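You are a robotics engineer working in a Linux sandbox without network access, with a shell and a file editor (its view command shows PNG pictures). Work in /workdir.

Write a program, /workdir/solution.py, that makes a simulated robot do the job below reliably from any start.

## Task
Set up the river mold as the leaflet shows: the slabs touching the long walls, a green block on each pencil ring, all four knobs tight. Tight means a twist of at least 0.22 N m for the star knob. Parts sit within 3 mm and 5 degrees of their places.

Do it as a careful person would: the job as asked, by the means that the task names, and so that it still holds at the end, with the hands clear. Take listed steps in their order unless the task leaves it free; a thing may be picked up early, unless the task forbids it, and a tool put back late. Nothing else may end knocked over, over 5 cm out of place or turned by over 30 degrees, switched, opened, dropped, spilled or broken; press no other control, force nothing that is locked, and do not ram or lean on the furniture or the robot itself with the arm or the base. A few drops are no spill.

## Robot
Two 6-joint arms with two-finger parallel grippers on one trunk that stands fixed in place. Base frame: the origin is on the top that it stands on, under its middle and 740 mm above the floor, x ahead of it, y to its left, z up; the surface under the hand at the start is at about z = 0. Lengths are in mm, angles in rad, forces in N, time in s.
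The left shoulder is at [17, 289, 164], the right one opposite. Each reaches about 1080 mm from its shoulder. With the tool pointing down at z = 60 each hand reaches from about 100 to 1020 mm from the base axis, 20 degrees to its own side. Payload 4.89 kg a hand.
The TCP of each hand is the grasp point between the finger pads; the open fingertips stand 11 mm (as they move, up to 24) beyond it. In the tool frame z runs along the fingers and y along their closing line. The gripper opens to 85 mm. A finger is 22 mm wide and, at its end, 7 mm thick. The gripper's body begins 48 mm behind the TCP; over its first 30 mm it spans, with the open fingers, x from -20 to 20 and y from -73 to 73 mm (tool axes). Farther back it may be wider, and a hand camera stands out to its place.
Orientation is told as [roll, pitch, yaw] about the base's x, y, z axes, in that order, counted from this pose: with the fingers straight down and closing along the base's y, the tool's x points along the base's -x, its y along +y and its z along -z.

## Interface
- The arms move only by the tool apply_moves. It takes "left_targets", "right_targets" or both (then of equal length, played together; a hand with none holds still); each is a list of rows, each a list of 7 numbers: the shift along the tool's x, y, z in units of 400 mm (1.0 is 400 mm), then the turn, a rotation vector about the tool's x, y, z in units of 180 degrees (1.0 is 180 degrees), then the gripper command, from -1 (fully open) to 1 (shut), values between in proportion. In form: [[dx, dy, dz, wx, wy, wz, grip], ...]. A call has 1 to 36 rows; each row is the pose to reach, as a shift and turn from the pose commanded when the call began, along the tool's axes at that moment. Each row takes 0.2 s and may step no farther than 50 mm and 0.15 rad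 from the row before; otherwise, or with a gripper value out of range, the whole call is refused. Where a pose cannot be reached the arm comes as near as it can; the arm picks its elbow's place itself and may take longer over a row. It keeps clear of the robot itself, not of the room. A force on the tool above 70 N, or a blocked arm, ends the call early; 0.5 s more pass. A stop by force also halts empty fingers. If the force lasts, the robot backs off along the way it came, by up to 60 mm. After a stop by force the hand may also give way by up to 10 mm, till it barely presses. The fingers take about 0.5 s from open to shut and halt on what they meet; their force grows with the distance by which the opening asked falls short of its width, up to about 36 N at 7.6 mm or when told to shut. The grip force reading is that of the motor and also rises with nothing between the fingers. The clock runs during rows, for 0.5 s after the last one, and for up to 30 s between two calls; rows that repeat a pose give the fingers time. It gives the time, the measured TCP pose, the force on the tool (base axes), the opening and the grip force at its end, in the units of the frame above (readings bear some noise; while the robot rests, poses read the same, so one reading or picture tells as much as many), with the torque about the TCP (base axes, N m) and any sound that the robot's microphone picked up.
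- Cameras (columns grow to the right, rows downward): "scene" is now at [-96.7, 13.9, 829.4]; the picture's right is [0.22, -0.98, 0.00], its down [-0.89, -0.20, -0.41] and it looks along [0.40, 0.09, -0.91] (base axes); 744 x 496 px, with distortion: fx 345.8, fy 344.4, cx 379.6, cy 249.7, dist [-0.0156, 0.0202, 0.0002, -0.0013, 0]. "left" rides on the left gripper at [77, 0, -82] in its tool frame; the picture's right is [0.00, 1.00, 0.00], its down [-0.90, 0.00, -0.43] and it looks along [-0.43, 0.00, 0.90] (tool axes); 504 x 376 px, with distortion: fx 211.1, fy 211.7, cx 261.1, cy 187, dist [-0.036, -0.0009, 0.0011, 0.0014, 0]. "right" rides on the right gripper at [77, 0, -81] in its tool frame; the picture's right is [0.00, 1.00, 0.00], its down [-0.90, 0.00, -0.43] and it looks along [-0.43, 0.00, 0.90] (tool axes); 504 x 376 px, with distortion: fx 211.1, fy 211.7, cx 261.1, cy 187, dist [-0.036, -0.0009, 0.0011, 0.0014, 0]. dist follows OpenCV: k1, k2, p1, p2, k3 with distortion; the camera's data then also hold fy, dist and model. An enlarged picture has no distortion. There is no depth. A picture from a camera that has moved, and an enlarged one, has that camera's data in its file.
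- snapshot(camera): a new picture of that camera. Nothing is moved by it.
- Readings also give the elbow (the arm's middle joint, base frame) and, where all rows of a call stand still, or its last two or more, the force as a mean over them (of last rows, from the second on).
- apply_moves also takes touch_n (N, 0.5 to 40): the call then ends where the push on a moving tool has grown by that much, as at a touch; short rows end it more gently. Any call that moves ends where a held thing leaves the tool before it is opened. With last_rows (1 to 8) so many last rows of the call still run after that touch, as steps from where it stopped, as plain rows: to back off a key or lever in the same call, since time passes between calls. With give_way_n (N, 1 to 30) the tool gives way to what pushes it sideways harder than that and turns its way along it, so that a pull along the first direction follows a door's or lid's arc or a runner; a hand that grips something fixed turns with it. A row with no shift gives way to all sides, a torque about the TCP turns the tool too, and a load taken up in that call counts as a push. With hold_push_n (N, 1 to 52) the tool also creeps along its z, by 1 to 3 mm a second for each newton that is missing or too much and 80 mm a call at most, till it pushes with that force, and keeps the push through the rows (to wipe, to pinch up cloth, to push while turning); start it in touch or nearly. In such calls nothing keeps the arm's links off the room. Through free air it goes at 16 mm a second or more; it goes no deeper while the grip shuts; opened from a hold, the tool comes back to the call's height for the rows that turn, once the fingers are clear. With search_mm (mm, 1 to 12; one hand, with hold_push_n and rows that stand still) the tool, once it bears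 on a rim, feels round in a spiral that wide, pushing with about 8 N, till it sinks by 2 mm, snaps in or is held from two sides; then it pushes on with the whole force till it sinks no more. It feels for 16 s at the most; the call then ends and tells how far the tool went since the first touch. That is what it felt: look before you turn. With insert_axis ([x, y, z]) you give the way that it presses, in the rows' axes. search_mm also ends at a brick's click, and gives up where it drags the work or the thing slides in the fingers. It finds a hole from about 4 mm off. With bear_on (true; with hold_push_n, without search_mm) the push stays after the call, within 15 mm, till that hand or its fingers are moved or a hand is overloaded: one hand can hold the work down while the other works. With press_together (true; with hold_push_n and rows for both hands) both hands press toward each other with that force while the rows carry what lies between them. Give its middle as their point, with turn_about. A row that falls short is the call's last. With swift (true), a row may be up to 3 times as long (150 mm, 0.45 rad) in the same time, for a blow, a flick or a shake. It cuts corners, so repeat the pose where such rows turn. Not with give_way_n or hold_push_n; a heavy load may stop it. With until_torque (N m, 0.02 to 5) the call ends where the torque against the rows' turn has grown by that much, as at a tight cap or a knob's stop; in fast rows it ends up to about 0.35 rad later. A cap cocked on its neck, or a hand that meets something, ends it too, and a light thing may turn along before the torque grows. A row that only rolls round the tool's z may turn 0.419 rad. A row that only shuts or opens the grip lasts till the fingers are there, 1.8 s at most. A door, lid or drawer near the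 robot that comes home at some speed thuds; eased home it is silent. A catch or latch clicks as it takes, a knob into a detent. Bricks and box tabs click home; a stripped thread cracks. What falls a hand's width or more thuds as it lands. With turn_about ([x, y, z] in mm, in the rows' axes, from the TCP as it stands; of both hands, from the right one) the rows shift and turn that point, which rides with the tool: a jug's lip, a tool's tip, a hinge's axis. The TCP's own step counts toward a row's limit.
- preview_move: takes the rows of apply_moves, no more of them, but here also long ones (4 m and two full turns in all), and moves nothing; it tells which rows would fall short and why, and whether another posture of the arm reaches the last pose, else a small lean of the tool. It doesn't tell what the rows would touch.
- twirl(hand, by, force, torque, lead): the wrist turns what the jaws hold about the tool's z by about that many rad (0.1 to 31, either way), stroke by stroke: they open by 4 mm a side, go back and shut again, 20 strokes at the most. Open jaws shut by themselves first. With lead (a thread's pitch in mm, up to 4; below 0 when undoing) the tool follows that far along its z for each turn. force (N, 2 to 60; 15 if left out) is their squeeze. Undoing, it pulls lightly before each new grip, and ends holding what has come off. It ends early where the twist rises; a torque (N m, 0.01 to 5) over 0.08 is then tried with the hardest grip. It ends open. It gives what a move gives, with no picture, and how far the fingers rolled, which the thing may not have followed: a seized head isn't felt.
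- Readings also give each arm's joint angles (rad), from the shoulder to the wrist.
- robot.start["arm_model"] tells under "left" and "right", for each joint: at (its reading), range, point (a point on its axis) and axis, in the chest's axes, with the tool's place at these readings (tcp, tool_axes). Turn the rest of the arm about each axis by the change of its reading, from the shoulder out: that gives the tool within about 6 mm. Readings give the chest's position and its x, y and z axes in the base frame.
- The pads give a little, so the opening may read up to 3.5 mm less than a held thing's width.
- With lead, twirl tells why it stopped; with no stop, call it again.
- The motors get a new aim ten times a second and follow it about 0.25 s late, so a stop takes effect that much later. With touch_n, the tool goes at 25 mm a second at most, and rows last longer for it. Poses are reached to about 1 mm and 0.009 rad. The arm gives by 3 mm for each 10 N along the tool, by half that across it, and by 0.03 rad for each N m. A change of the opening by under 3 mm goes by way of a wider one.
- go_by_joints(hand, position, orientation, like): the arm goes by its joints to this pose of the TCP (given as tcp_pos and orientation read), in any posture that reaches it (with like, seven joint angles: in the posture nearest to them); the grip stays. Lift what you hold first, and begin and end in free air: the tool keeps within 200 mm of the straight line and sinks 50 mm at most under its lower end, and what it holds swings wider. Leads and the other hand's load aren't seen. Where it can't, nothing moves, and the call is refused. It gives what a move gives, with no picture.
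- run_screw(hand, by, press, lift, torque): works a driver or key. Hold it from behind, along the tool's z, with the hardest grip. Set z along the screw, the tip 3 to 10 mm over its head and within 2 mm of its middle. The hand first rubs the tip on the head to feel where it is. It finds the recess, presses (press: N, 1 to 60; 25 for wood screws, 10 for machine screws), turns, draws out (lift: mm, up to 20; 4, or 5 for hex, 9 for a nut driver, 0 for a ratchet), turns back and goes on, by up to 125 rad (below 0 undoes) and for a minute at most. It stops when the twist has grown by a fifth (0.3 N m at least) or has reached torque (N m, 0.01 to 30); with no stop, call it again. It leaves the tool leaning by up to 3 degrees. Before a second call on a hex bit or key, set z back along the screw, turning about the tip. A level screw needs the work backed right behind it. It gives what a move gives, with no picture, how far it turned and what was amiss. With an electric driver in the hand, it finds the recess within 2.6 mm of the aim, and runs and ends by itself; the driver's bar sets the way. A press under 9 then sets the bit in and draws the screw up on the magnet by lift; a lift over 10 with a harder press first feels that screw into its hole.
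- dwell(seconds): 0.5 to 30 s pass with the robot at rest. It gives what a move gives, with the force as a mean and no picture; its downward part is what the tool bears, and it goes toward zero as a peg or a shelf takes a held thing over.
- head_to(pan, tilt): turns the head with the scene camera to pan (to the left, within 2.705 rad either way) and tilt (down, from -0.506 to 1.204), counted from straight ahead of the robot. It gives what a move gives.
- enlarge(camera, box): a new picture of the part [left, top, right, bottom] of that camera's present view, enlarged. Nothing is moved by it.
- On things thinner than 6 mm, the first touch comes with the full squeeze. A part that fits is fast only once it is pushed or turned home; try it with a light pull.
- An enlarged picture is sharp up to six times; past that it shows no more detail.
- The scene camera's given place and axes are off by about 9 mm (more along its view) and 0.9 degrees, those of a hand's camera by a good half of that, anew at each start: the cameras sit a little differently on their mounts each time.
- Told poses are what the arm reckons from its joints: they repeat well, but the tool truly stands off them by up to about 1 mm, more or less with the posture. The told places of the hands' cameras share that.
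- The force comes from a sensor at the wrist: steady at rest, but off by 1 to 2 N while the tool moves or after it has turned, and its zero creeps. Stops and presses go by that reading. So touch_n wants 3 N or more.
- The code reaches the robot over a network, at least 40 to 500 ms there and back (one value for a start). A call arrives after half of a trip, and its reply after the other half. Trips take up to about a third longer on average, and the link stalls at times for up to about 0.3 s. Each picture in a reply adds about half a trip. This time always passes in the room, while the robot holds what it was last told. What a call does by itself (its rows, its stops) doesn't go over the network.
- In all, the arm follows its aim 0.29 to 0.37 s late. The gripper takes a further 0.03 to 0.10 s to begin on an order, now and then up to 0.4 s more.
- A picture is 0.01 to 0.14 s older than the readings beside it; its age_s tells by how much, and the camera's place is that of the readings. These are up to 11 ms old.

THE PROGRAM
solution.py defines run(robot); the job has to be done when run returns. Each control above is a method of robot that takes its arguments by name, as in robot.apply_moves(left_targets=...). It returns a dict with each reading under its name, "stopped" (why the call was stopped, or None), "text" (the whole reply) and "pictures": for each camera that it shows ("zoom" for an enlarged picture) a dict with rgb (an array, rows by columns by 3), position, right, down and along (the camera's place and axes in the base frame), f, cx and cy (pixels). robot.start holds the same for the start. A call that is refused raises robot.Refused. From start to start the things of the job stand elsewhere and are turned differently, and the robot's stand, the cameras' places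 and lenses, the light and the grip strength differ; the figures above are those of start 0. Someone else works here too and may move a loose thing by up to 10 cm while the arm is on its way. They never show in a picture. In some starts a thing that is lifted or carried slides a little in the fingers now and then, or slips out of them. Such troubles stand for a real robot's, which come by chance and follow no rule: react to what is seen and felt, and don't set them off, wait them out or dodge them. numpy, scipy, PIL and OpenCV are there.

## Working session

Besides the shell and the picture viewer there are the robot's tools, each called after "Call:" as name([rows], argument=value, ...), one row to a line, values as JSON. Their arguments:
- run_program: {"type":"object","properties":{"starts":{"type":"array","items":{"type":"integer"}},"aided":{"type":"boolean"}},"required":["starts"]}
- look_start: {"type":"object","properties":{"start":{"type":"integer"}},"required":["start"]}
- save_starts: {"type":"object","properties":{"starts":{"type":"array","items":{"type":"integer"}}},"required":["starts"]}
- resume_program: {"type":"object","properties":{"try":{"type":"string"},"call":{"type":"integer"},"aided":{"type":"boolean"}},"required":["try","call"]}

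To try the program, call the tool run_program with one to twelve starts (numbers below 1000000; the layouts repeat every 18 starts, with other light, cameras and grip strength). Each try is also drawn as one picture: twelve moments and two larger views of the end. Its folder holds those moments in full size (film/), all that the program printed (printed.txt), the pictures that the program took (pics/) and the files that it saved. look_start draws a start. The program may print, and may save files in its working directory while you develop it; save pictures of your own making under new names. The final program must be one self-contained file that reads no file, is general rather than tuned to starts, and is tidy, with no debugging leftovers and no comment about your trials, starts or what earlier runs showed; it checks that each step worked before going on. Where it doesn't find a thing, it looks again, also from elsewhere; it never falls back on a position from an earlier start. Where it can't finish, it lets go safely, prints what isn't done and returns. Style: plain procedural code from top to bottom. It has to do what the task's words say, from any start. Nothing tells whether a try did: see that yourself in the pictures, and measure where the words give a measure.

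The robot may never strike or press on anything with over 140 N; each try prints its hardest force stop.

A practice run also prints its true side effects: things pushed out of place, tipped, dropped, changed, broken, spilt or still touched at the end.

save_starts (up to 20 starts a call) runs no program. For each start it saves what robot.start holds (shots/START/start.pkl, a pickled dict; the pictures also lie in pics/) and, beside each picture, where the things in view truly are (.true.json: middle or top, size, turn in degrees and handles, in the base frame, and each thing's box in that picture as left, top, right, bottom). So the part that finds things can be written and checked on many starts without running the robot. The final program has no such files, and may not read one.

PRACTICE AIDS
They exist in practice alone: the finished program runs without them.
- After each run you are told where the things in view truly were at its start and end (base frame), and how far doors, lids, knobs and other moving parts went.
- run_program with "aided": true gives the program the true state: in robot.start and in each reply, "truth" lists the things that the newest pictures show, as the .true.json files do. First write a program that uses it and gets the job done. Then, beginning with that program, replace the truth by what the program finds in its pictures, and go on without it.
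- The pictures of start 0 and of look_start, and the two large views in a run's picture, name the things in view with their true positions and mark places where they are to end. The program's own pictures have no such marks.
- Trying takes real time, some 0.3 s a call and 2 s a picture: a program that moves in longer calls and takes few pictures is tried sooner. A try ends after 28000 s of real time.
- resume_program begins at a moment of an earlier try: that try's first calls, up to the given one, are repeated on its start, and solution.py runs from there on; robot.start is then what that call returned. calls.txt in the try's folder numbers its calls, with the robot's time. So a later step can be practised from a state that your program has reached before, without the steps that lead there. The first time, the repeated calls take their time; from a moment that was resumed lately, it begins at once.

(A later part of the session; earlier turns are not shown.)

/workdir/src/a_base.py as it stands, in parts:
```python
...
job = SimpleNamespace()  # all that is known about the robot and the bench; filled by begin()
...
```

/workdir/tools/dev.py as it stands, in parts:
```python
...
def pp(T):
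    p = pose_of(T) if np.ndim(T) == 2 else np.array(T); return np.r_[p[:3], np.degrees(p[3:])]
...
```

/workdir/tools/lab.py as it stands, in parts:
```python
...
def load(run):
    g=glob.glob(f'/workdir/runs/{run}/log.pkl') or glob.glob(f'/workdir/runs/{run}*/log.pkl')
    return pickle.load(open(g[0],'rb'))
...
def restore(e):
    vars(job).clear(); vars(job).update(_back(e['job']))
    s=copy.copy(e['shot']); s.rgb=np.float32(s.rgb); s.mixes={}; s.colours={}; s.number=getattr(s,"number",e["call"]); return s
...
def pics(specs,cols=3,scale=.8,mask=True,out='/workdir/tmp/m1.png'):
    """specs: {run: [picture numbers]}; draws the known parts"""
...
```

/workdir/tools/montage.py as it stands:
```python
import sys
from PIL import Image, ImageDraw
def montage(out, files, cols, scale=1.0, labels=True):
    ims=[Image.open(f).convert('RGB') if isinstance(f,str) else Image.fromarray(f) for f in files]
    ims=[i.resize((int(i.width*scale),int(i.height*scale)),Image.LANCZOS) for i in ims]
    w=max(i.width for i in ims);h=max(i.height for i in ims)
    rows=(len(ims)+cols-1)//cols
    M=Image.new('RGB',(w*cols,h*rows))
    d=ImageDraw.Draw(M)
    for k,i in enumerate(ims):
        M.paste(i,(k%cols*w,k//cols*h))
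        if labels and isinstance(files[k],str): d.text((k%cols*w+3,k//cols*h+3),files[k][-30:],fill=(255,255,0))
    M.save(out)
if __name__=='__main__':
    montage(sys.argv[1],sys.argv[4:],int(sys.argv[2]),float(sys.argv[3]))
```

```bash
cd /workdir && cat src/d_scan.py src/e_begin.py src/f_pick.py
```

```text
# ---------------------------------------------------------------- keeping track of the loose parts

class Part:
    def __init__(self, kind, place):
        self.kind, self.frame = kind, place
        self.held = None  # its frame in the hand that has it
        self.seen_in, self.sharpness = 0, 0.0  # the last picture that showed it; pixels per mm behind its frame
        self.doubted = False  # whether the last picture that should have shown it didn't
        self.failures = 0  # how often a try with it has failed
        self.grooves = 0.0  # how surely a long wall's grooves are on the side that its frame says


def missing(kind):
    known = job.loose + job.placed + [part for part in job.load.values() if part]
    return COUNTS[kind.name] - sum(part.kind is kind for part in known)


def open_bench(shot):
    """The picture without the mold, the leaflet, what the hands hold and all beyond the bench."""
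    sheet = transform(job.leaflet @ shift(pitch=SHEET_PITCH), at_height(along_outline(SHEET, 400)[0], 0))
    corners = job.bench.mean(0) + along_outline(rectangle(*np.ptp(job.bench, axis=0)), 400)[0]
    hidden = silhouette(shot, sheet, 3) | ~silhouette(shot, np.vstack([at_height(corners, z) for z in (0, 45)]))
    for stud in STUDS:
        hidden |= silhouette(shot, transform(job.plate, grid([-4, 4], [-4, 4], [PLATE_TOP, STUD_TOP]) + (*stud, 0)))
    carried = [Part(part.kind, frame(job.aim[hand]) @ part.held) for hand, part in job.load.items() if part]
    return without(shot, hidden | shadow_of(shot, [Part(KIT["plate"], job.plate)] + job.placed + carried))


def groove_contrast(shot, place):
    """How much darker a long wall's top is where its grooves should be than across from them."""
    spots = grid([x + step for x in (-GROOVE_X, GROOVE_X) for step in (-3, 0, 3)], [6.5, 7.5], [44])
    grooves, across = (project(shot, transform(place, spots * (1, side, 1))) for side in (-1, 1))
    darker = np.log((sample(shot.rgb[..., 0], across) + 20) / (sample(shot.rgb[..., 0], grooves) + 20))
    return (darker * (sample(shot.seen, grooves) & sample(shot.seen, across))).mean()


def note(shot, part, place):
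    """Takes over the place at which a picture shows a part, unless a much closer picture gave it."""
    sharpness = shot.f / apart(place, shot.told)
    part.seen_in, part.doubted = shot.number, False
    if sharpness < 0.7 * part.sharpness and apart(place, part.frame) < 5:
        return
    part.frame, part.sharpness = place, sharpness
    if part.kind.name == "long wall" and place[2, 2] > 0.9 and sharpness > 0.6:
        part.grooves += sharpness ** 2 * groove_contrast(shot, place)
        if part.grooves < 0:
            part.frame, part.grooves = place @ shift(yaw=np.pi), -part.grooves


def follow(shot, part):
    """Refines a known part's place; forgets the part where the picture shows bare bench instead."""
    shot = without(shot, shadow_of(shot, [other for other in job.loose if other is not part and not other.doubted]))
    in_view = judge(shot, part.kind, part.frame).in_view
    if in_view < 0.3:
        return
    place, share = fit_thing([shot], part.kind, part.frame)
    verdict = judge(shot, part.kind, place)
    if share + verdict.score > 1.15 and verdict.score > 0.35:
        note(shot, part, place)
        return
    part.doubted = True
    covered = shadow_of(shot, [part], 1) & shot.seen
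    if in_view > 0.6 and colours(shot)["bench"][covered].sum() > 0.8 * covered.sum():
        job.loose.remove(part)


def discover(shot, kind):
    """The places of the parts of this kind that the picture shows and that aren't known yet."""
    shot = without(shot, shadow_of(shot, [part for part in job.loose if not part.doubted]))
    likely = ndimage.binary_fill_holes(colours(shot)[kind.colour] * shot.seen > 0.5)
    patches, _ = ndimage.label(ndimage.binary_opening(likely))
    for label in np.flatnonzero(np.bincount(patches.ravel())[1:] > 1.2 * kind.length) + 1:
        for _ in range(4):
            place, score = best_place(shot, (patches == label) & shot.seen, kind)
            if score < 0.4:
                break
            place, share = fit_thing([shot], kind, place, reaches=(8, 5, 3, 1.5))
            verdict = judge(shot, kind, place)
            if share + verdict.score < 1.35 or verdict.score < 0.5 or verdict.in_view < 0.75 or verdict.ends < 2:
                break
            yield place
            shot = without(shot, shadow_of(shot, [Part(kind, place)]))


def scan(shot):
    """Brings the list of loose parts up to date with a picture."""
    shot = open_bench(shot)
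    for part in list(job.loose):
        follow(shot, part)
    for kind in map(KIT.get, COUNTS):
        if not missing(kind) and not any(part.doubted for part in job.loose if part.kind is kind):
            continue
        for place in discover(shot, kind):
            unseen = [part for part in job.loose if part.kind is kind and part.seen_in != shot.number]
            moved = [part for part in unseen if part.doubted and apart(part.frame, place) < 120]
            if moved or unseen and not missing(kind):
                job.loose.remove(min(moved or unseen, key=lambda part: apart(part.frame, place)))
            if missing(kind):
                job.loose.append(Part(kind, place))
                note(shot, job.loose[-1], place)


def survey(camera):
    shot = look(camera)
    scan(shot)
    return shot


def nearer_hand(spot):
    return "left" if spot[1] > job.plate[1, 3] + 120 else "right"


def viewpoint(hand, spot, distance, yaw):
    """A pose from which the hand's camera sees the spot, as steeply and as near to yaw as may be,
    and how unhandy it is."""
    turn, slant, more = grid(np.arange(-6, 6) * np.pi / 6, [-0.3, 0, 0.35, 0.7, 1.0], [0, -40, 60]).T
    hands = shift(*spot, pitch=slant, yaw=yaw + turn) @ shift(77 - 0.35 * (distance + more), 0, distance + more - 82)
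    poses = pose_of(hands)
    sight = np.linspace(np.tile(spot, (len(poses), 1)), (hands @ MOUNT)[:, :3, 3], 12, axis=1)
    in_the_way = MAST + arm_links(hand, poses)[0][:5] + arm_links(OTHER[hand], PARK[OTHER[hand]][None])[0]
    good = (clearance(hand, poses, 85, obstacles()) > 10) & (gap_to_capsules(sight, 0, in_the_way) > 25)
    costs = np.where(good & (poses[:, 2] > 75), 3 * abs(slant) + abs(turn) + abs(more) / 50, np.inf)
    return poses[np.argmin(costs)], costs.min()


def view(spot, distance, yaw, hands=HANDS):
    """A close picture of a spot, or None where no hand's camera gets there."""
    options = {hand: viewpoint(hand, spot, distance, yaw) for hand in hands}
    hand = min(hands, key=lambda hand: options[hand][1] + 4 * (hand != nearer_hand(spot)))
    if options[hand][1] == np.inf:
        return None
    park(OTHER[hand])
    travel(hand, options[hand][0], 85)
    return survey(hand)


def search(kinds):
    """Looks closely wherever the bench hasn't been seen bare, until all parts of these kinds are known."""
    axes = [np.arange(low + 25, high - 25, 5) for low, high in job.bench.T]
    cells = at_height(grid(*axes), 0)
    feet = [(base * (1, 1, 0), base, 100) for base in job.base.values()] + [((0, 0, 0), (-60, 0, 0), 65)]
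    for yaw in (0, 1.5, -1.5):
        doubt = 0.4 * (gap_to_leaflet(cells[:, None], 10) > 0) * (gap_to_capsules(cells[:, None], 0, feet) > 0)
        shots = [survey(hand) for hand in HANDS]
        for _ in range(10):
            for shot in filter(None, shots + [survey("scene")]):
                pixels, shot = project(shot, cells), without(open_bench(shot), shadow_of(shot, job.loose, 3))
                seen = sample(shot.seen, pixels) & (doubt > 0)
                doubt[seen] = sample(colours(shot)["bench"], pixels[seen]) < 0.5
            if not any(map(missing, kinds)):
                return
            blind = (doubt * (gap_to_things(cells[:, None], obstacles()) > 12)).reshape(len(axes[0]), -1)
            shares = (cv2.GaussianBlur(blind, (0, 0), 4) + 3 * cv2.GaussianBlur(blind, (0, 0), 14)).ravel()
            if shares.max() < 0.1:
                break
            spot = cells[np.argmax(shares)]
            doubt[norm(cells - spot, axis=1) < 60] = 0
            shots = [view(spot, 280, yaw)]


def begin(robot):
    start = robot.start
    vars(job).clear()
    vars(job).update(
        robot=robot, reply=start, lens=start["pictures"], pictures=0, loose=[], placed=[], blue={}, plate_for={},
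        fix={camera: np.zeros(6) for camera in HANDS + ("scene",)}, load=dict.fromkeys(HANDS),
        bias={hand: np.zeros(3) for hand in HANDS}, gap=dict.fromkeys(HANDS, 85.0),
        base={hand: np.add(start["arm_model"][hand]["point"][0], start["chest position"]) for hand in HANDS})
    job.aim = {hand: measured(hand) for hand in HANDS}
    job.bench = np.array([job.base["right"][:2], job.base["left"][:2] + (400, 0)])  # until it is seen


def get_bearings():
    for hand in HANDS:
        straight(hand, raised(job.aim[hand], max(0, 320 - job.aim[hand][2])))
        straight(hand, raised(PARK[hand], 20), rest=2)
    shot = look("scene")
    find_bench(shot)
    find_plate(shot)
    find_leaflet(shot)
    for hand in ("right", "left"):
        calibrate(hand)
    calibrate_scene(shot)
    find_bench(shot)
    find_leaflet(shot)


# ---------------------------------------------------------------- picking up

PAD = 11.0  # from a finger's tip and sides to the middle of what it holds


def grips(kind, awkward):
    """The ways to hold a part, in sets of one width and opening: the hand's frames in the part's
    frame and how unhandy each is. The awkward ones are narrow, shallow or far off its middle."""
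    turns = np.arange(0, 6.2, LOBE) if kind.name == "knob" else np.arange(0, 3.1, 0.26) if kind.round else [0]
    offsets = [0] + [-20, 20] * (not kind.round and not kind.waist) + [-79, -45, 45] * (awkward and not kind.round)
    turn, flip, pitch = grid(turns, [0, np.pi], np.arange(-3, 8 if kind.round else 6) * 0.15).T
    rim = along_outline(kind.outline, 600)[0]
    for offset, play, less in grid(offsets, [10, 6][:1 + awkward], [0, 5][:1 + awkward]):
        x = kind.waist + offset
        if abs(x) + PAD > kind.length / 2:
            continue
        across = rim[abs(rim[:, 0] - x) < PAD, 1]
        z = less + np.maximum(kind.height - kind.bite + PAD, PAD * (np.cos(pitch) + abs(np.sin(pitch))) + 3)
        frames = (shift(yaw=turn) @ shift(x, (across.min() + across.max()) / 2, z, 0, pitch, flip)
                  @ shift(z=finger_reach(np.ptp(across)) - PAD))
        costs = 6 * abs(pitch) + 2 * (pitch < 0) + abs(offset) / 10 + less + 10 - play
        yield frames, costs, np.ptp(across), np.ptp(across) + play


def backed_off(poses, height):
    """Poses lifted a little and then drawn back along the fingers until they are that much higher."""
    up = frame(poses)[..., :3, 2]
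    return raised(poses, 12) + np.concatenate([up * (height - 12) / up[..., 2:], 0 * up], -1)


def placing_pose(grip, place, maps):
    """The handiest pose that puts a gripped part at this place and lets go of it, or None."""
    kind = grip.part.kind
    step = 0.13 if kind.round else 2 * np.pi if kind.name == "long wall" else kind.period
    poses = pose_of(place @ shift(yaw=np.arange(0, 6.2, step)) @ grip.frame)
    room = np.min([clearance(grip.hand, raised(poses, up), grip.width + 6, maps) for up in (0, 50, 100)], axis=0)
    best = np.argmax(np.minimum(room, 6) - abs(poses[:, 5]) - 100 * (room < 1))
    return poses[best] if room[best] >= 1 else None


def possible_grips(parts, hands, awkward):
    """The grips for which there is room at these parts, the handiest first."""
    options = []
    for part in parts:
        maps, near = obstacles(part), nearer_hand(part.frame[:3, 3])
        for (frames, costs, width, gap), hand in product(grips(part.kind, awkward), hands):
            poses = pose_of(part.frame @ frames)
            room = clearance(hand, poses, gap, maps)
            for up in (12, 40):
                k = np.flatnonzero(room > 2)
                if len(k):
                    room[k] = np.minimum(room[k], clearance(hand, backed_off(poses[k], part.kind.bite + up), gap, maps))
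            twist = abs(wrap(poses[:, 5] - (job.aim[hand][5] if len(hands) == 1 else 0)))
            total = costs + 4 * (hand != near) + 0.5 * twist - 0.4 * np.minimum(room, 9) + 5 * part.failures
            options += [SimpleNamespace(part=part, hand=hand, frame=frames[k], width=width, gap=gap, cost=total[k])
                        for k in np.flatnonzero(room > 2)]
    return sorted(options, key=lambda grip: grip.cost)


def choose_grip(parts, target, hands=HANDS):
    """The handiest grip on one of the parts. It is final if it can also put the part at its target."""
    fallback = []
    for awkward in (False, True):
        options = possible_grips(parts, hands, awkward)
        for grip in options[:30]:
            grip.final = abs(grip.frame[0, 3]) < 42 and placing_pose(
                grip, job.plate_for[grip.hand] @ target, obstacles(grip.part)) is not None
            if grip.final:
                return grip
        fallback = fallback or options[:1]
    if not fallback:
        raise Trouble(f"no room to grip a {parts[0].kind.name}")
    return fallback[0]


def expect(part, shot):
    if shot and part.seen_in != shot.number:
        if part in job.loose:
            job.loose.remove(part)
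        raise Trouble(f"the {part.kind.name} isn't where it was")


def pick_up(grip):
    """Lines the fingers up over the part by sight, grips it and lifts it off the bench."""
    part, hand, name, height = grip.part, grip.hand, grip.part.kind.name, grip.part.kind.bite + 12
    travel(hand, backed_off(pose_of(part.frame @ grip.frame), height), grip.gap)
    for _ in range(3):
        expect(part, survey(hand))
        pose = pose_of(part.frame @ grip.frame)
        above = backed_off(pose, height)
        if norm((above - job.aim[hand])[:3]) < 1.5:
            break
        travel(hand, above)
    straight(hand, raised(pose, 12), pose, step=5, rest=2, touch_n=8)
    if job.aim[hand][2] > pose[2] + 3:
        raise Trouble(f"the fingers met something on their way to the {name}")
    set_gap(hand, 0)
    width = opening(hand)
    if abs(width - grip.width) > 3:
        set_gap(hand, max(grip.gap, width + 6))
        raise Trouble(f"the fingers shut to {width} mm, which isn't the {name}'s width")
    look(hand)
    miss = pose_of(inv(frame(pose)) @ frame(job.aim[hand])) * (1, 0, 1, 0, 1, 0)  # the fingers undo the rest
    grip.frame = grip.frame @ frame(miss)
    part.held, job.load[hand] = inv(grip.frame), part
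    job.loose.remove(part)
    if not straight(hand, raised(pose, 12), above, step=12):
        raise Trouble(f"lifting the {name} stopped: {job.reply['stopped']}")
```

```bash
cd /workdir && cat src/g_place.py src/h_run.py tools/dev.py tools/lab.py build.sh pr
```

```text
# ---------------------------------------------------------------- putting parts in their places

def lower(hand, pose, force, beyond=3):
    """Goes down towards the pose until something bears the hand; tells how far above the pose that is."""
    straight(hand, raised(pose, -beyond), step=5, touch_n=force)
    return job.aim[hand][2] - pose[2]


def carry(grip, place, depth):
    """Brings the load to just above a place that it has to sink into by depth. Gives the pose that seats it."""
    hand = grip.hand
    pose = placing_pose(grip, place, obstacles())
    if pose is None:
        raise Trouble(f"no room to put the {grip.part.kind.name} in")
    travel(hand, raised(pose, depth + 22))
    for _ in range(3):
        straight(hand, raised(pose, depth + 14), step=5, rest=2, touch_n=8)
        shot = look(hand)
        if norm(difference(pose, job.aim[hand])[[0, 1, 5]] * (1, 1, 80)) < 0.6:
            break
    return pose


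def feel_in(hand, force):
    """Presses the load down and, where it bears on a rim, feels round for the way in."""
    down = (frame(job.aim[hand]) @ TOOL)[2, :3] * -1
    play(hand, [job.aim[hand]] * 8, hold_push_n=force, search_mm=5, insert_axis=down.tolist())
    job.aim[hand] = measured(hand)


def insert(grip, place, depth, force=14):
    hand, pose = grip.hand, carry(grip, place, depth)
    for _ in range(3):
        height = lower(hand, pose, force)
        if height < 3:
            return
        feel_in(hand, force)
        pose[:2] = job.aim[hand][:2]
        if height < 12:
            return
    raise Trouble(f"the {grip.part.kind.name} doesn't go in")


def release(grip, place):
    hand, part = grip.hand, grip.part
    set_gap(hand, grip.width + 6)
    job.load[hand], part.frame = None, place
    job.placed.append(part)
    straight(hand, raised(job.aim[hand], 10), raised(job.aim[hand], 70), step=15, rest=2)
    return look(hand)


def push_slab(hand, slab, place):
    """Pushes a slab to its wall with the shut fingers in the river."""
    x, y, turn = grid([0, 6], np.arange(-40, -27), np.arange(-1, 3) * np.pi / 2 + 0.22).T
    poses = pose_of(slab.frame @ shift(x, y, 12 + finger_reach(0), yaw=turn))
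    room = clearance(hand, poses, 0, obstacles())
    best = np.argmax(np.minimum(room, 4) - 0.3 * abs(wrap(poses[:, 5] - job.aim[hand][5])))
    if room[best] < 1:
        raise Trouble("no room to push the slab")
    start, ahead = poses[best], np.r_[place[:3, 1], 0, 0, 0]
    travel(hand, raised(start, 25), 0)
    look(hand)
    straight(hand, raised(start, 14), start, step=5, touch_n=8)
    straight(hand, start + 32 * ahead, step=3, touch_n=14)
    straight(hand, job.aim[hand] - 5 * ahead, raised(job.aim[hand] - 5 * ahead, 40), step=10)
    slab.frame = place
    travel(hand, pose_of(frame(raised(job.aim[hand], 80)) @ shift(x=-20)), 85)
    shot = look(hand)
    slab.frame, share = fit_thing([shot], slab.kind, place)
    print("slab", pp(inv(place) @ slab.frame), share)
    travel(hand, pose_of(place @ shift(0, 28, 130, yaw=0 if place[1, 0] < 0 else np.pi) @ shift(x=-20)), 85)
    for x in (-110, 110):
        look(hand, transform(place, [(x, 31, 20)])[0], 5)


def tighten(hand, knob):
    for _ in range(6):
        job.reply = job.robot.twirl(hand=hand, by=31, force=15, torque=0.35, lead=1.25)
        job.aim[hand] = measured(hand)
        print(job.reply["text"])
        if job.reply["stopped"] or "twist" in job.reply["text"]:
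            break
    job.gap[hand] = opening(hand)
    straight(hand, raised(job.aim[hand], 50), rest=2)
    look(hand)


DEPTH = {"long wall": 76, "short wall": 44, "slab": 44, "block": 24, "bar": 32, "knob": 11}


def steps():
    for side in (-1, 1):
        yield "long wall", shift(0, 85 * side, PLATE_TOP, yaw=np.pi * (side < 0))
    for side in (1, -1):
        yield "short wall", shift(GROOVE_X * side, 0, PLATE_TOP, yaw=np.pi / 2)
    for side in (-1, 1):
        yield "slab", shift(0, 24.5 * side, PLATE_TOP, yaw=np.pi * (side < 0))
    for x, y in STUDS[::-1]:
        yield "block", shift(x, y * 53 / 85, PLATE_TOP + 20)
    for side in (1, -1):
        yield "bar", shift(70 * side, 0, WALL_TOP, yaw=np.pi / 2)
    for x, y in STUDS[::-1]:
        yield "knob", shift(x, y, 83)


def run(robot):
    begin(robot)
    get_bearings()
    search([KIT[name] for name in COUNTS])
    for name, target in steps():
        kind = KIT[name]
        for attempt in range(3):
            grip = None
            try:
                if not any(part.kind is kind for part in job.loose):
                    search([kind])
                parts = [part for part in job.loose if part.kind is kind]
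                if not parts:
                    return
                grip = choose_grip(parts, target)
                part, hand = grip.part, grip.hand
                park(OTHER[hand])
                part.sharpness = 0.0
                expect(part, view((part.frame @ kind.middle)[:3, 3], 190 + kind.length / 5, pose_of(part.frame @ grip.frame)[5], [hand]))
                grip = choose_grip([part], target, [hand])
                pick_up(grip)
                place = job.plate_for[hand] @ target
                insert(grip, place, DEPTH[name], 6 if kind.round else 14)
                pose = job.aim[hand]
                release(grip, frame(pose) @ part.held if name == "knob" else place)
                if name == "slab":
                    push_slab(hand, part, place @ shift(y=19))
                if name == "knob":
                    pose = np.r_[place[:2, 3], 83 + 4 + finger_reach(36), 0, 0, pose[5]]
                    travel(hand, raised(pose, 30), 46)
                    look(hand)
                    lower(hand, pose, 8, 0)
                    tighten(hand, part)
                break
            except Trouble as trouble:
                print("TROUBLE", trouble)
                if grip:
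                    hand = grip.hand
                    if job.load[hand] and opening(hand) > 5:
                        return
                    job.load[hand] = None
                    straight(hand, raised(job.aim[hand], 50), rest=2)
                    set_gap(hand, 85)
                    scan(look(hand))
    for hand in HANDS:
        park(hand)


# ---- development hooks
import pickle, time, copy, traceback
np.set_printoptions(suppress=True, precision=2, linewidth=200)
LOG = []; DEV = SimpleNamespace(tag='', truth=[], calls=0, depth=0)
def _by(): return [f.name for f in traceback.extract_stack() if f.name in globals() and f.name not in ('run', 'play', 'straight', '_by', 'look', 'f', 'survey')]
class Rec:
    def __init__(s, r): s.r = r; s.start = r.start
    def __getattr__(s, n):
        def f(**k):
            r = getattr(s.r, n)(**k); DEV.calls += 1
            if 'truth' in r: DEV.truth = r['truth']
            extra = [l for l in r['text'].split('\n') if not l.startswith(('left_', 'right_', 'chest', 'head', 'clock', 'taken', 'left joints', 'right joints'))]
            extra = ' | '.join(extra).replace("the force on the tool changed by as much as was asked; the commanded pose now lies on the row's line, as far along as the tool got", 'TOUCH')
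            if n not in ('snapshot', 'enlarge'):
                h = k.get('hand') or ('left' if 'left_targets' in k else 'right')
                print('   %s%d t=%s %s %s' % ('[' if extra else '.', DEV.calls, r.get('clock'), h[0], '>'.join(_by()[-2:])), pp(r[h + '_tcp_pos'] + r[h + '_orientation']).round(1), 'F', r[h + '_wrist_force'], 'T', r[h + '_torque'], 'w', r[h + '_grip_width'], extra[:400])
            return r
        return f
def _plain(x):
    if isinstance(x, Part): return SimpleNamespace(part=True, **{k: (v.name if k == 'kind' else _plain(v)) for k, v in vars(x).items()})
    if isinstance(x, list): return [_plain(v) for v in x]
    if isinstance(x, dict): return {k: _plain(v) for k, v in x.items() if k not in ('robot', 'lens', 'pictures_', 'truth')}
    if isinstance(x, SimpleNamespace): return None
    return copy.deepcopy(x)
def state():
    return _plain(vars(job) | {'reply': {k: v for k, v in job.reply.items() if k != 'pictures'}})
_look = look
def look(camera, *a, **k):
    aim = job.aim[camera].copy() if camera in HANDS else None
    s = _look(camera, *a, **k)
    c = copy.copy(s); c.rgb = np.uint8(np.clip(s.rgb + .5, 0, 255)); c.mixes = {}; c.colours = {}
    drift = None if aim is None else difference(aim, job.aim[camera])
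    print('   .%d look#%d' % (DEV.calls, len(LOG)), camera, '>'.join(_by()[-2:]), '' if aim is None else pp(drift))
    LOG.append(dict(shot=c, job=state(), truth=DEV.truth, tag=DEV.tag, call=DEV.calls, by=_by(), drift=drift))
    return s
def pp(T):
    p = pose_of(T) if np.ndim(T) == 2 else np.array(T); return np.r_[p[:3], np.degrees(p[3:])]
_pick_up = pick_up
def pick_up(grip):
    DEV.tag = grip.part.kind.name
    print('PICK', DEV.tag, grip.hand, pp(grip.part.frame), 'grip', pp(grip.frame), 'gap', round(grip.gap, 1), 'final', grip.final, 'grooves', round(grip.part.grooves, 2), 'loose', len(job.loose), 't', job.reply['clock'])
    return _pick_up(grip)
def resume(path, index):
    """Takes the state logged with a picture."""
    e = pickle.load(open(path, 'rb'))[index]
    def back(x):
        if getattr(x, 'part', None) is True:
            p = Part(KIT[x.kind], x.frame); vars(p).update({k: v for k, v in vars(x).items() if k not in ('kind', 'part')}); return p
        if isinstance(x, list): return [back(v) for v in x]
        if isinstance(x, dict): return {k: back(v) for k, v in x.items()}
        return x
    vars(job).update(back(e['job'])); DEV.calls = e['call']
_run = run
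def run(robot):
    import sys
    t0 = time.time(); c0 = time.process_time(); out = sys.stdout; sys.stdout = open('log.txt', 'w', buffering=1)
    try: _run(Rec(robot))
    except BaseException: traceback.print_exc(file=sys.stdout, limit=-5); raise
    finally:
        pickle.dump(LOG, open('log.pkl', 'wb'))
        print('real', round(time.time() - t0), 'cpu', round(time.process_time() - c0), 'pictures', len(LOG))
        sys.stdout.close(); sys.stdout = out; print(''.join(l[:200] for l in open('log.txt').readlines()[-2:]))
"""Offline helpers: load a run's log and restore the job state of any picture."""
import os; os.environ['OPENBLAS_NUM_THREADS']='1'
import sys,pickle,time,glob,copy; sys.path.insert(0,'/workdir'); sys.path.insert(0,'/workdir/tools')
import solution as S
from solution import *
from montage import montage
np.set_printoptions(legacy='1.25')
def load(run):
    g=glob.glob(f'/workdir/runs/{run}/log.pkl') or glob.glob(f'/workdir/runs/{run}*/log.pkl')
    return pickle.load(open(g[0],'rb'))
def _back(x):
    if getattr(x,'part',None) is True:
        p=Part(KIT[x.kind],x.frame); vars(p).update({k:v for k,v in vars(x).items() if k not in('kind','part')}); return p
    if isinstance(x,SimpleNamespace) and hasattr(x,'kind'):
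        p=Part(KIT[x.kind.name],x.frame); p.held=getattr(x,'held',None); return p
    if isinstance(x,list): return [_back(v) for v in x]
    if isinstance(x,dict): return {k:_back(v) for k,v in x.items()}
    return copy.deepcopy(x)
def restore(e):
    vars(job).clear(); vars(job).update(_back(e['job']))
    s=copy.copy(e['shot']); s.rgb=np.float32(s.rgb); s.mixes={}; s.colours={}; s.number=getattr(s,"number",e["call"]); return s
def show(shot,mask=True):
    im=np.uint8(np.clip(shot.rgb,0,255)).copy()
    if mask: im[~shot.seen]=im[~shot.seen]//4*3+np.uint8([40,0,0])
    return im
def draw(im,shot,kind,place,col=(0,255,0),scale=1):
    for f in kind.edges:
        for p in edge_in_picture(shot,f,inv(camera_frame(shot))@place)[1]:
            if abs(p).max()<3000: cv2.circle(im,tuple(np.int32(np.round((p+.5)*scale-.5))),0,col)
    return im
NAMES={'walnut slab':'slab','long wall':'long wall','short wall':'short wall','clamp bar':'bar','hold-down block':'block','star knob':'knob'}
def from_truth(t):
    k=KIT[NAMES[t['name']]]
    return Part(k,shift(t['centre'][0],t['centre'][1],t['foot_top_z'][0],yaw=np.radians(t['yaw']+(90 if k.name in('short wall','bar') else 0))))
def truths(e): return [from_truth(t) for t in e['truth'] if t['name'] in NAMES]
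def err(p,T):
    c=[t for t in T if t.kind is p.kind]
    if not c: return np.full(3,999.)
    t=min(c,key=lambda t:norm(t.frame[:3,3]-p.frame[:3,3])); d=pose_of(inv(t.frame)@p.frame)
    return np.r_[d[:2],np.degrees(wrap(d[5]+(np.pi/2 if p.kind.name=='knob' else 0),p.kind.period)) if p.kind.period else 0]
def pics(specs,cols=3,scale=.8,mask=True,out='/workdir/tmp/m1.png'):
    """specs: {run: [picture numbers]}; draws the known parts"""
    ims=[]
    for r,ks in specs.items():
        L=load(r)
        for k in ks:
            s=restore(L[k]); im=show(open_bench(s) if mask==2 else s,mask)
            if mask:
                for p in job.loose+job.placed: draw(im,s,p.kind,p.frame,(255,0,255) if p.doubted else (0,255,0))
            cv2.putText(im,f'{r[4:]} #{k}',(5,20),0,.6,(255,255,0),2); ims.append(im)
    montage(out,ims,cols,scale)
def why(hand,poses,gap,maps,load=None,stance=PARK):
    poses, other = np.atleast_2d(poses), stance[OTHER[hand]]
    links, allowed = arm_links(hand, poses)
    oth=[(a, b, radius + 15) for a, b, radius in arm_links(OTHER[hand], other[None])[0]]+[(*transform(frame(other), [(0, 0, 40), (-20, 0, 80)]), 100)]
    c,r = spheres(links[1:], 7); body=gripper_points(gap)
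    if load is not None:
        rim = along_outline(load.kind.outline, 90)[0]
        body = np.vstack([body] + [transform(load.held, at_height(rim, z)) for z in (-SAG, load.kind.height)])
    P=transform(frame(poses),body)
    D=dict(allowed=allowed*200-100,armmast=gap_to_capsules(c,r,MAST)-8,armother=gap_to_capsules(c,r,oth)-8,armroom=gap_to_room(c,r),self=gap_to_capsules(c[:,28:],r[28:],links[:3])-26,armleaf=gap_to_leaflet(c,r)-10,low=(c[:,28:,2]-r[28:]).min(1)-40,
      things=gap_to_things(P,maps),leaf=gap_to_leaflet(P,0)-4,room=gap_to_room(P,0),gmast=gap_to_capsules(P,0,MAST)-5,gother=gap_to_capsules(P,0,oth)-5,gown=gap_to_capsules(P,0,links[:5])-21)
    A=np.array(list(D.values())); return [(list(D)[k],round(float(v),1)) for k,v in zip(A.argmin(0),A.min(0))]
#!/bin/sh
# usage: build.sh [extra files]
cd /workdir && cat src/*.py "$@" > solution.py
#!/bin/sh
# ./pr RUN [pattern] : events of a run's log
for d in /workdir/runs/$1*; do echo "== $d"; grep -E "${2:-^[A-Za-z]|^   \[}" $d/log.txt | grep -v '^left_\|^right_\|^chest\|^head\|^clock' | sed 's/  */ /g; s/; the commanded pose is now the measured one//; s/stopped in row \([0-9]*\) ([a-z]* hand):/r\1/' | cut -c1-${3:-300}; done
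```

```bash
cd /workdir && for s in 9 12; do echo == $s; awk '/PICK short wall/{c++} c>=2' runs/013_start$s/log.txt | sed 's/  */ /g' | cut -c1-330 | tail -40; done
```

```text
== 9
PICK short wall right [ 367.94 -429.36 -0.01 0. -0. 71.75] grip [ 3.83 0. 47.37 0. 17.19 0. ] gap 22.0 final True grooves 0.0 loose 13 t 172.4
 .95 t=174.9 r pick_up>travel [ 371.2 -419.8 80.3 -0.1 17.1 71.8] F [0.6, 1.1, -0.7] T [-0.21, 0.09, -0.05] w 21.6 
 .96 look#39 right pick_up>pick_up [ 0.4 -0.79 0.65 -0.1 -0.08 0.02]
 .97 t=178.0 r pick_up>pick_up [ 369.5 -424.6 46.8 -0.1 17.1 71.8] F [0.3, -1.1, -0.5] T [0.12, 0.03, -0.02] w 21.6 
 .98 t=179.6 r pick_up>set_gap [ 369.5 -424.6 46.8 -0.1 17.1 71.8] F [0.4, -0.4, -0.2] T [0.03, 0.07, -0.01] w 12.0 
 .99 look#40 right pick_up>pick_up [-0.28 0.02 -0.64 -0.08 -0.1 0.01]
 .100 t=181.4 r pick_up>pick_up [ 371.1 -418.6 79.5 0.3 17.3 71.9] F [0.4, -0.6, -1.3] T [0.05, 0.07, -0.03] w 12.0 
 .101 t=184.9 r carry>travel [371. -45. 129.8 -0.2 17.3 -0.7] F [-1.9, -0.8, -0.7] T [0.11, -0.27, -0.03] w 12.0 
 .102 t=186.4 r insert>carry [370.8 -44.9 121.8 -0.2 17.3 -0.7] F [0.1, -0.1, -0.9] T [0.01, 0.03, -0.01] w 12.0 
 .103 look#41 right insert>carry [ 0.3 0.31 -0.88 -0.24 0.21 -0.27]
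 [104 t=189.3 r insert>lower [373.7 -45.5 88.2 -0.1 17.3 -0.5] F [2.9, -0.9, 1.8] T [0.06, 0.14, 0.01] w 12.0 stopped in row 10 (right hand): TOUCH
 [105 t=200.5 r insert>feel_in [372.6 -47.5 85.5 1. 17.4 0.4] F [-0.8, 0.6, 0.7] T [0.08, -0.08, -0.06] w 12.0 the right tool went since the first touch: [-0.9, -2.4, -2.2] | stopped in row 8 (right hand): it sank and bears again, or is held from two sides; the commanded pose is now the measured one
 [106 t=201.8 r insert>lower [373. -47.2 85.3 0.9 17.4 0.4] F [-0.8, 0.0, 1.4] T [0.03, -0.11, 0.01] w 12.0 stopped in row 3 (right hand): TOUCH
 [107 t=218.5 r insert>feel_in [359.6 -47. 86.2 0. 17.8 -1.3] F [5.3, -1.0, 9.1] T [-0.03, 0.24, 0.03] w 12.0 the right tool went since the first touch: [-13.4, 0.1, 1.1]
 [108 t=219.7 r insert>lower [358.3 -47.1 85.3 -0.1 17.7 -1.3] F [-0.9, 0.4, -1.3] T [-0.04, -0.09, 0.02] w 12.0 stopped in row 3 (right hand): TOUCH
 [109 t=237.1 r insert>feel_in [363.9 -46.6 83.3 0.4 17.6 1.2] F [-0.7, 6.7, 7.8] T [0.09, -0.06, -0.22] w 12.0 the right tool went since the first touch: [5.9, 0.5, -1.3]
TROUBLE the short wall doesn't go in
real 421 cpu 13 pictures 42
== 12
PICK short wall right [ 430.32 -141.11 0.15 -0.02 -0. 20.37] grip [ 0. 0. 47.95 0. 0. 0. ] gap 22.0 final True grooves 0.0 loose 13 t 166.9
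 .94 t=169.3 r pick_up>travel [ 430.2 -140.2 79.8 0.1 -0.2 20.7] F [0.0, -0.9, 0.0] T [0.17, 0.01, -0.01] w 21.3 
 .95 look#38 right pick_up>pick_up [-0.1 0.05 -0.41 0.1 -0.14 0.25]
 .96 t=172.2 r pick_up>pick_up [ 430.6 -140.2 49. -0.4 0. 20.2] F [-0.3, -0.4, -0.2] T [0.05, -0.05, -0.01] w 21.3 
 .97 t=173.7 r pick_up>set_gap [ 430.6 -140.2 49.1 -0.4 0. 20.2] F [-0.2, 0.1, 0.0] T [0.02, -0.03, -0.01] w 12.0 
 .98 look#39 right pick_up>pick_up [ 0.44 -0.28 0.67 -0.39 0. -0.22]
 .99 t=175.3 r pick_up>pick_up [ 429.9 -140.2 79.8 0.2 0.3 20.7] F [-0.3, -0.4, -1.5] T [0.06, -0.04, -0.01] w 12.0 
 .100 t=178.1 r carry>travel [365.7 -46.4 133.4 0.1 0. 0. ] F [0.1, 1.0, -1.0] T [-0.17, 0.02, 0.01] w 12.0 
 .101 t=179.6 r insert>carry [365.7 -45.9 124.9 0. 0. 0. ] F [-0.1, 0.2, -0.1] T [-0.03, -0.03, 0.0] w 12.0 
 .102 look#40 right insert>carry [-0.55 -0.4 0.01 0.05 0.05 0.23]
 .103 t=181.2 r insert>carry [366.7 -46. 124.8 0.1 0. -0.5] F [0.2, -0.1, -0.6] T [0.01, 0.05, -0.01] w 12.0 
 .104 look#41 right insert>carry [ 0.43 -0.21 -0.31 0.03 0.06 -0.28]
 .105 t=182.8 r insert>carry [366.6 -45. 125.5 0. 0. 0. ] F [0.0, 0.2, -1.1] T [-0.02, 0.01, 0.0] w 12.0 
 .106 look#42 right insert>carry [0.32 0.67 0.59 0.06 0.07 0.2 ]
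 [107 t=185.9 r insert>lower [367.2 -45.3 86.9 0.1 0.7 0. ] F [1.2, 0.3, 1.3] T [-0.01, 0.03, -0.01] w 12.0 stopped in row 11 (right hand): TOUCH
 [108 t=203.3 r insert>feel_in [364.8 -43.7 86.7 -0.3 -0.4 2. ] F [0.0, 1.3, 4.8] T [0.11, -0.18, 0.06] w 12.0 the right tool went since the first touch: [-1.7, 2.2, 0.0]
 [109 t=204.5 r insert>lower [364.8 -43.4 86.9 -0.3 -0.3 1.6] F [-0.8, 0.9, 1.3] T [0.05, -0.18, 0.06] w 12.0 stopped in row 3 (right hand): TOUCH
 [110 t=221.9 r insert>feel_in [357.8 -52. 88.9 -0.9 1.1 5.9] F [6.3, -0.2, 7.3] T [0.04, 0.43, -0.01] w 12.0 the right tool went since the first touch: [-6.7, -8.0, 1.7]
 [111 t=223.3 r insert>lower [356.7 -52.2 88.9 -0.5 1. 4.3] F [1.9, -0.2, 1.7] T [0.0, 0.13, 0.01] w 12.0 stopped in row 4 (right hand): TOUCH
 [112 t=240.6 r insert>feel_in [351.8 -54.5 89.9 -0.5 1. 2.7] F [4.7, -2.0, 9.1] T [-0.01, 0.41, 0.1] w 12.0 the right tool went since the first touch: [-5.0, -2.0, 1.0]
TROUBLE the short wall doesn't go in
real 421 cpu 12 pictures 43
```

```bash
cd /workdir && cat > tmp/v1.py <<'E'
from lab import *
for r in ('013_start9','013_start12'):
    L=load(r); print(r,len(L))
    for k in range(len(L)-5,len(L)): print(k,L[k]['by'],L[k]['call'])
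n9=len(load('013_start9')); n12=len(load('013_start12'))
pics({'013_start9':[n9-3,n9-2,n9-1],'013_start12':[n12-3,n12-2,n12-1]},3,1,False)
E
cat py; ./py tmp/v1.py
```

```text
#!/bin/sh
cd /workdir && PYTHONPATH=$PYTHONPATH:/workdir/tools exec python "$@"
013_start9 42
37 ['release'] 92
38 ['view'] 94
39 ['pick_up', 'pick_up'] 96
40 ['pick_up', 'pick_up'] 99
41 ['insert', 'carry'] 103
013_start12 43
38 ['pick_up', 'pick_up'] 95
39 ['pick_up', 'pick_up'] 98
40 ['insert', 'carry'] 102
41 ['insert', 'carry'] 104
42 ['insert', 'carry'] 106
```

View /workdir/tmp/m1.png

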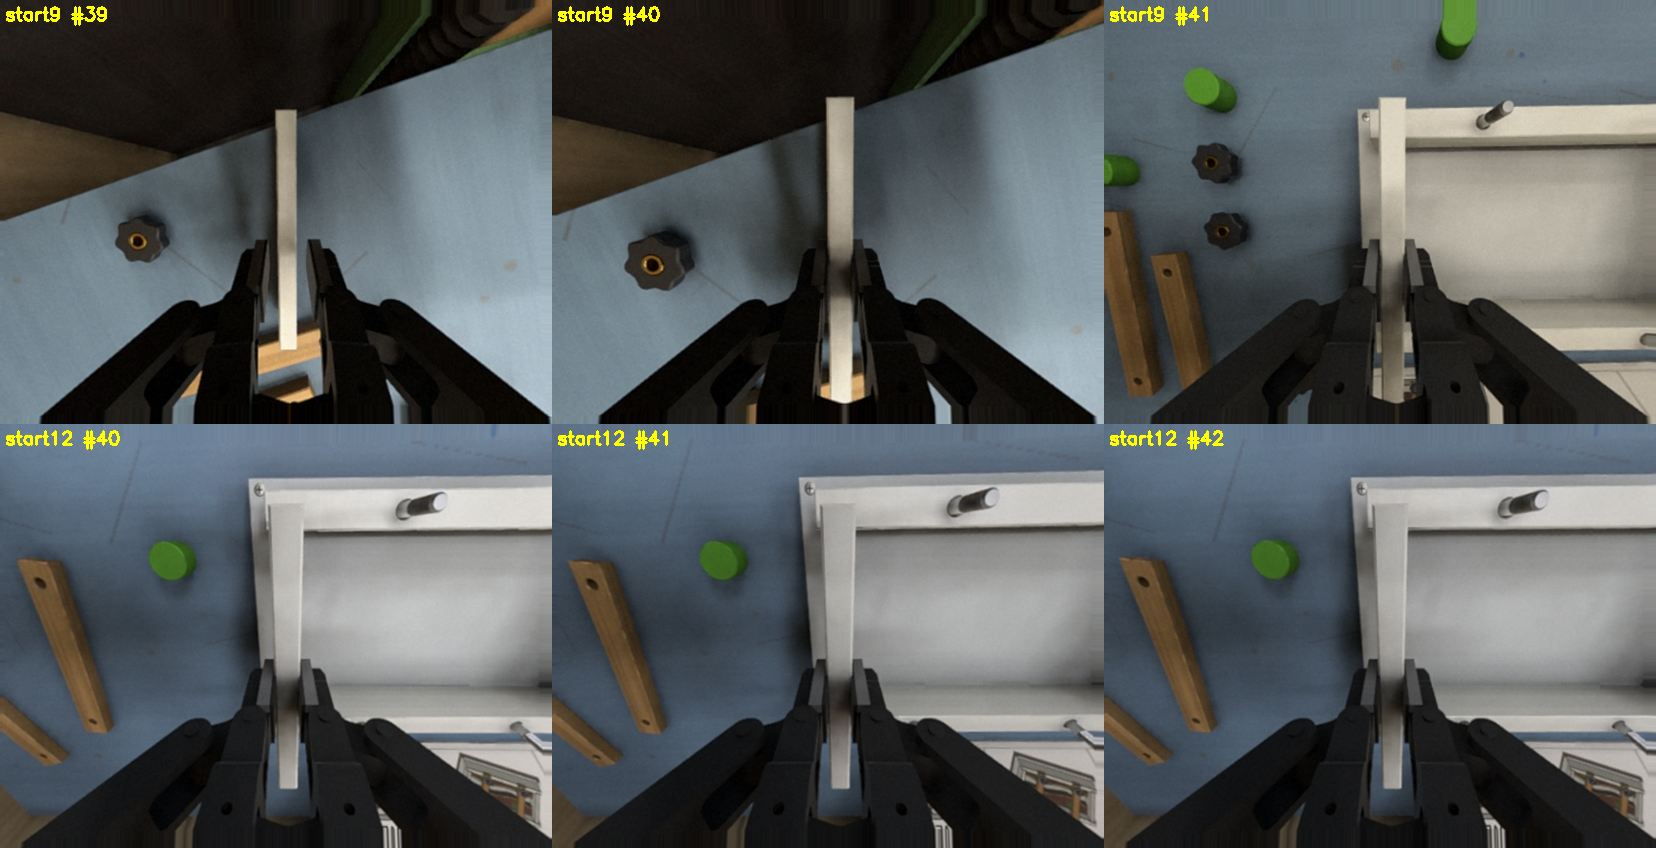

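```bash
cd /workdir && cat > tmp/v2.py <<'E'
from lab import *
for r,ks in (('013_start9',[39,40,41]),('013_start12',[38,39,40,42])):
    L=load(r)
    for k in ks:
        s=restore(L[k]); print(r,k,'aim',pp(job.aim['right']), 'plate', pp(job.plate_for['right']))
        for t in L[k]['truth']:
            if 'wall' in t['name'] or 'plate' in t['name'] or 'base' in t['name']: print('    ',{a:b for a,b in t.items() if a not in('box','size','handles','boxes')})
E
./py tmp/v2.py; ls runs/013_start9; cat runs/013_start9/*.txt | grep -i -A12 "end" | head -5
```

```text
013_start9 39 aim [ 371.47 -420.64   80.01   -0.1    17.1    71.78] plate [367.61  89.9    0.     0.     0.    89.61]
     {'name': 'long wall', 'centre': [283.0, 90.0, 40.0], 'yaw': 90.0, 'tilt': 0, 'foot_top_z': [18.0, 62.0]}
     {'name': 'short wall', 'centre': [368.0, 227.0, 40.0], 'yaw': 90.0, 'tilt': 0, 'foot_top_z': [18.0, 62.0]}
     {'name': 'long wall', 'centre': [453.0, 91.0, 40.0], 'yaw': -90.0, 'tilt': 0, 'foot_top_z': [18.0, 62.0]}
     {'name': 'short wall', 'centre': [368.0, -430.0, 22.0], 'yaw': 162.0, 'tilt': 0, 'foot_top_z': [0.0, 44.0]}
013_start9 40 aim [ 369.25 -425.5    46.73   -0.08   17.09   71.79] plate [367.61  89.9    0.     0.     0.    89.61]
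     {'name': 'long wall', 'centre': [283.0, 90.0, 40.0], 'yaw': 90.0, 'tilt': 0, 'foot_top_z': [18.0, 62.0]}
     {'name': 'short wall', 'centre': [368.0, 227.0, 40.0], 'yaw': 90.0, 'tilt': 0, 'foot_top_z': [18.0, 62.0]}
     {'name': 'long wall', 'centre': [453.0, 91.0, 40.0], 'yaw': -90.0, 'tilt': 0, 'foot_top_z': [18.0, 62.0]}
     {'name': 'short wall', 'centre': [368.0, -430.0, 22.0], 'yaw': 162.0, 'tilt': 0, 'foot_top_z': [0.0, 44.0]}
013_start9 41 aim [370.73 -45.81 121.85  -0.24  17.3   -0.66] plate [367.61  89.9    0.     0.     0.    89.61]
     {'name': 'long wall', 'centre': [283.0, 90.0, 40.0], 'yaw': 90.0, 'tilt': 0, 'foot_top_z': [18.0, 62.0]}
     {'name': 'short wall', 'centre': [368.0, 227.0, 40.0], 'yaw': 90.0, 'tilt': 0, 'foot_top_z': [18.0, 62.0]}
     {'name': 'long wall', 'centre': [453.0, 91.0, 40.0], 'yaw': -90.0, 'tilt': 0, 'foot_top_z': [18.0, 62.0]}
     {'name': 'short wall', 'centre': [366.0, -45.0, 97.0], 'yaw': 89.0, 'tilt': 0, 'foot_top_z': [75.0, 119.0]}
013_start12 38 aim [ 430.22 -141.04   79.69    0.08   -0.14   20.62] plate [366.75  89.29   0.     0.     0.    89.71]
     {'name': 'long wall', 'centre': [453.0, 90.0, 40.0], 'yaw': -90.0, 'tilt': 0, 'foot_top_z': [18.0, 62.0]}
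     {'name': 'short wall', 'centre': [430.0, -142.0, 22.0], 'yaw': -69.0, 'tilt': 0, 'foot_top_z': [0.0, 44.0]}
     {'name': 'long wall', 'centre': [283.0, 91.0, 40.0], 'yaw': 90.0, 'tilt': 0, 'foot_top_z': [18.0, 62.0]}
     {'name': 'short wall', 'centre': [368.0, 227.0, 40.0], 'yaw': -90.0, 'tilt': 0, 'foot_top_z': [18.0, 62.0]}
013_start12 39 aim [ 430.69 -141.27   48.7    -0.41    0.     20.14] plate [366.75  89.29   0.     0.     0.    89.71]
     {'name': 'long wall', 'centre': [453.0, 90.0, 40.0], 'yaw': -90.0, 'tilt': 0, 'foot_top_z': [18.0, 62.0]}
     {'name': 'short wall', 'centre': [430.0, -141.0, 22.0], 'yaw': -70.0, 'tilt': 0, 'foot_top_z': [0.0, 44.0]}
     {'name': 'long wall', 'centre': [283.0, 91.0, 40.0], 'yaw': 90.0, 'tilt': 0, 'foot_top_z': [18.0, 62.0]}
     {'name': 'short wall', 'centre': [368.0, 227.0, 40.0], 'yaw': -90.0, 'tilt': 0, 'foot_top_z': [18.0, 62.0]}
013_start12 40 aim [365.83 -47.11 124.63   0.05   0.05  -0.06] plate [366.75  89.29   0.     0.     0.    89.71]
     {'name': 'long wall', 'centre': [453.0, 90.0, 40.0], 'yaw': -90.0, 'tilt': 0, 'foot_top_z': [18.0, 62.0]}
     {'name': 'short wall', 'centre': [365.0, -46.0, 98.0], 'yaw': -90.0, 'tilt': 0, 'foot_top_z': [76.0, 120.0]}
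     {'name': 'long wall', 'centre': [283.0, 91.0, 40.0], 'yaw': 90.0, 'tilt': 0, 'foot_top_z': [18.0, 62.0]}
     {'name': 'short wall', 'centre': [368.0, 227.0, 40.0], 'yaw': -90.0, 'tilt': 0, 'foot_top_z': [18.0, 62.0]}
013_start12 42 aim [366.7  -46.04 125.21   0.06   0.07  -0.09] plate [366.75  89.29   0.     0.     0.    89.71]
     {'name': 'long wall', 'centre': [453.0, 90.0, 40.0], 'yaw': -90.0, 'tilt': 0, 'foot_top_z': [18.0, 62.0]}
     {'name': 'short wall', 'centre': [366.0, -45.0, 98.0], 'yaw': -90.0, 'tilt': 0, 'foot_top_z': [76.0, 121.0]}
     {'name': 'long wall', 'centre': [283.0, 91.0, 40.0], 'yaw': 90.0, 'tilt': 0, 'foot_top_z': [18.0, 62.0]}
     {'name': 'short wall', 'centre': [368.0, 227.0, 40.0], 'yaw': -90.0, 'tilt': 0, 'foot_top_z': [18.0, 62.0]}
calls.txt
film
film.png
log.pkl
log.txt
pics
printed.txt
solution.py
```

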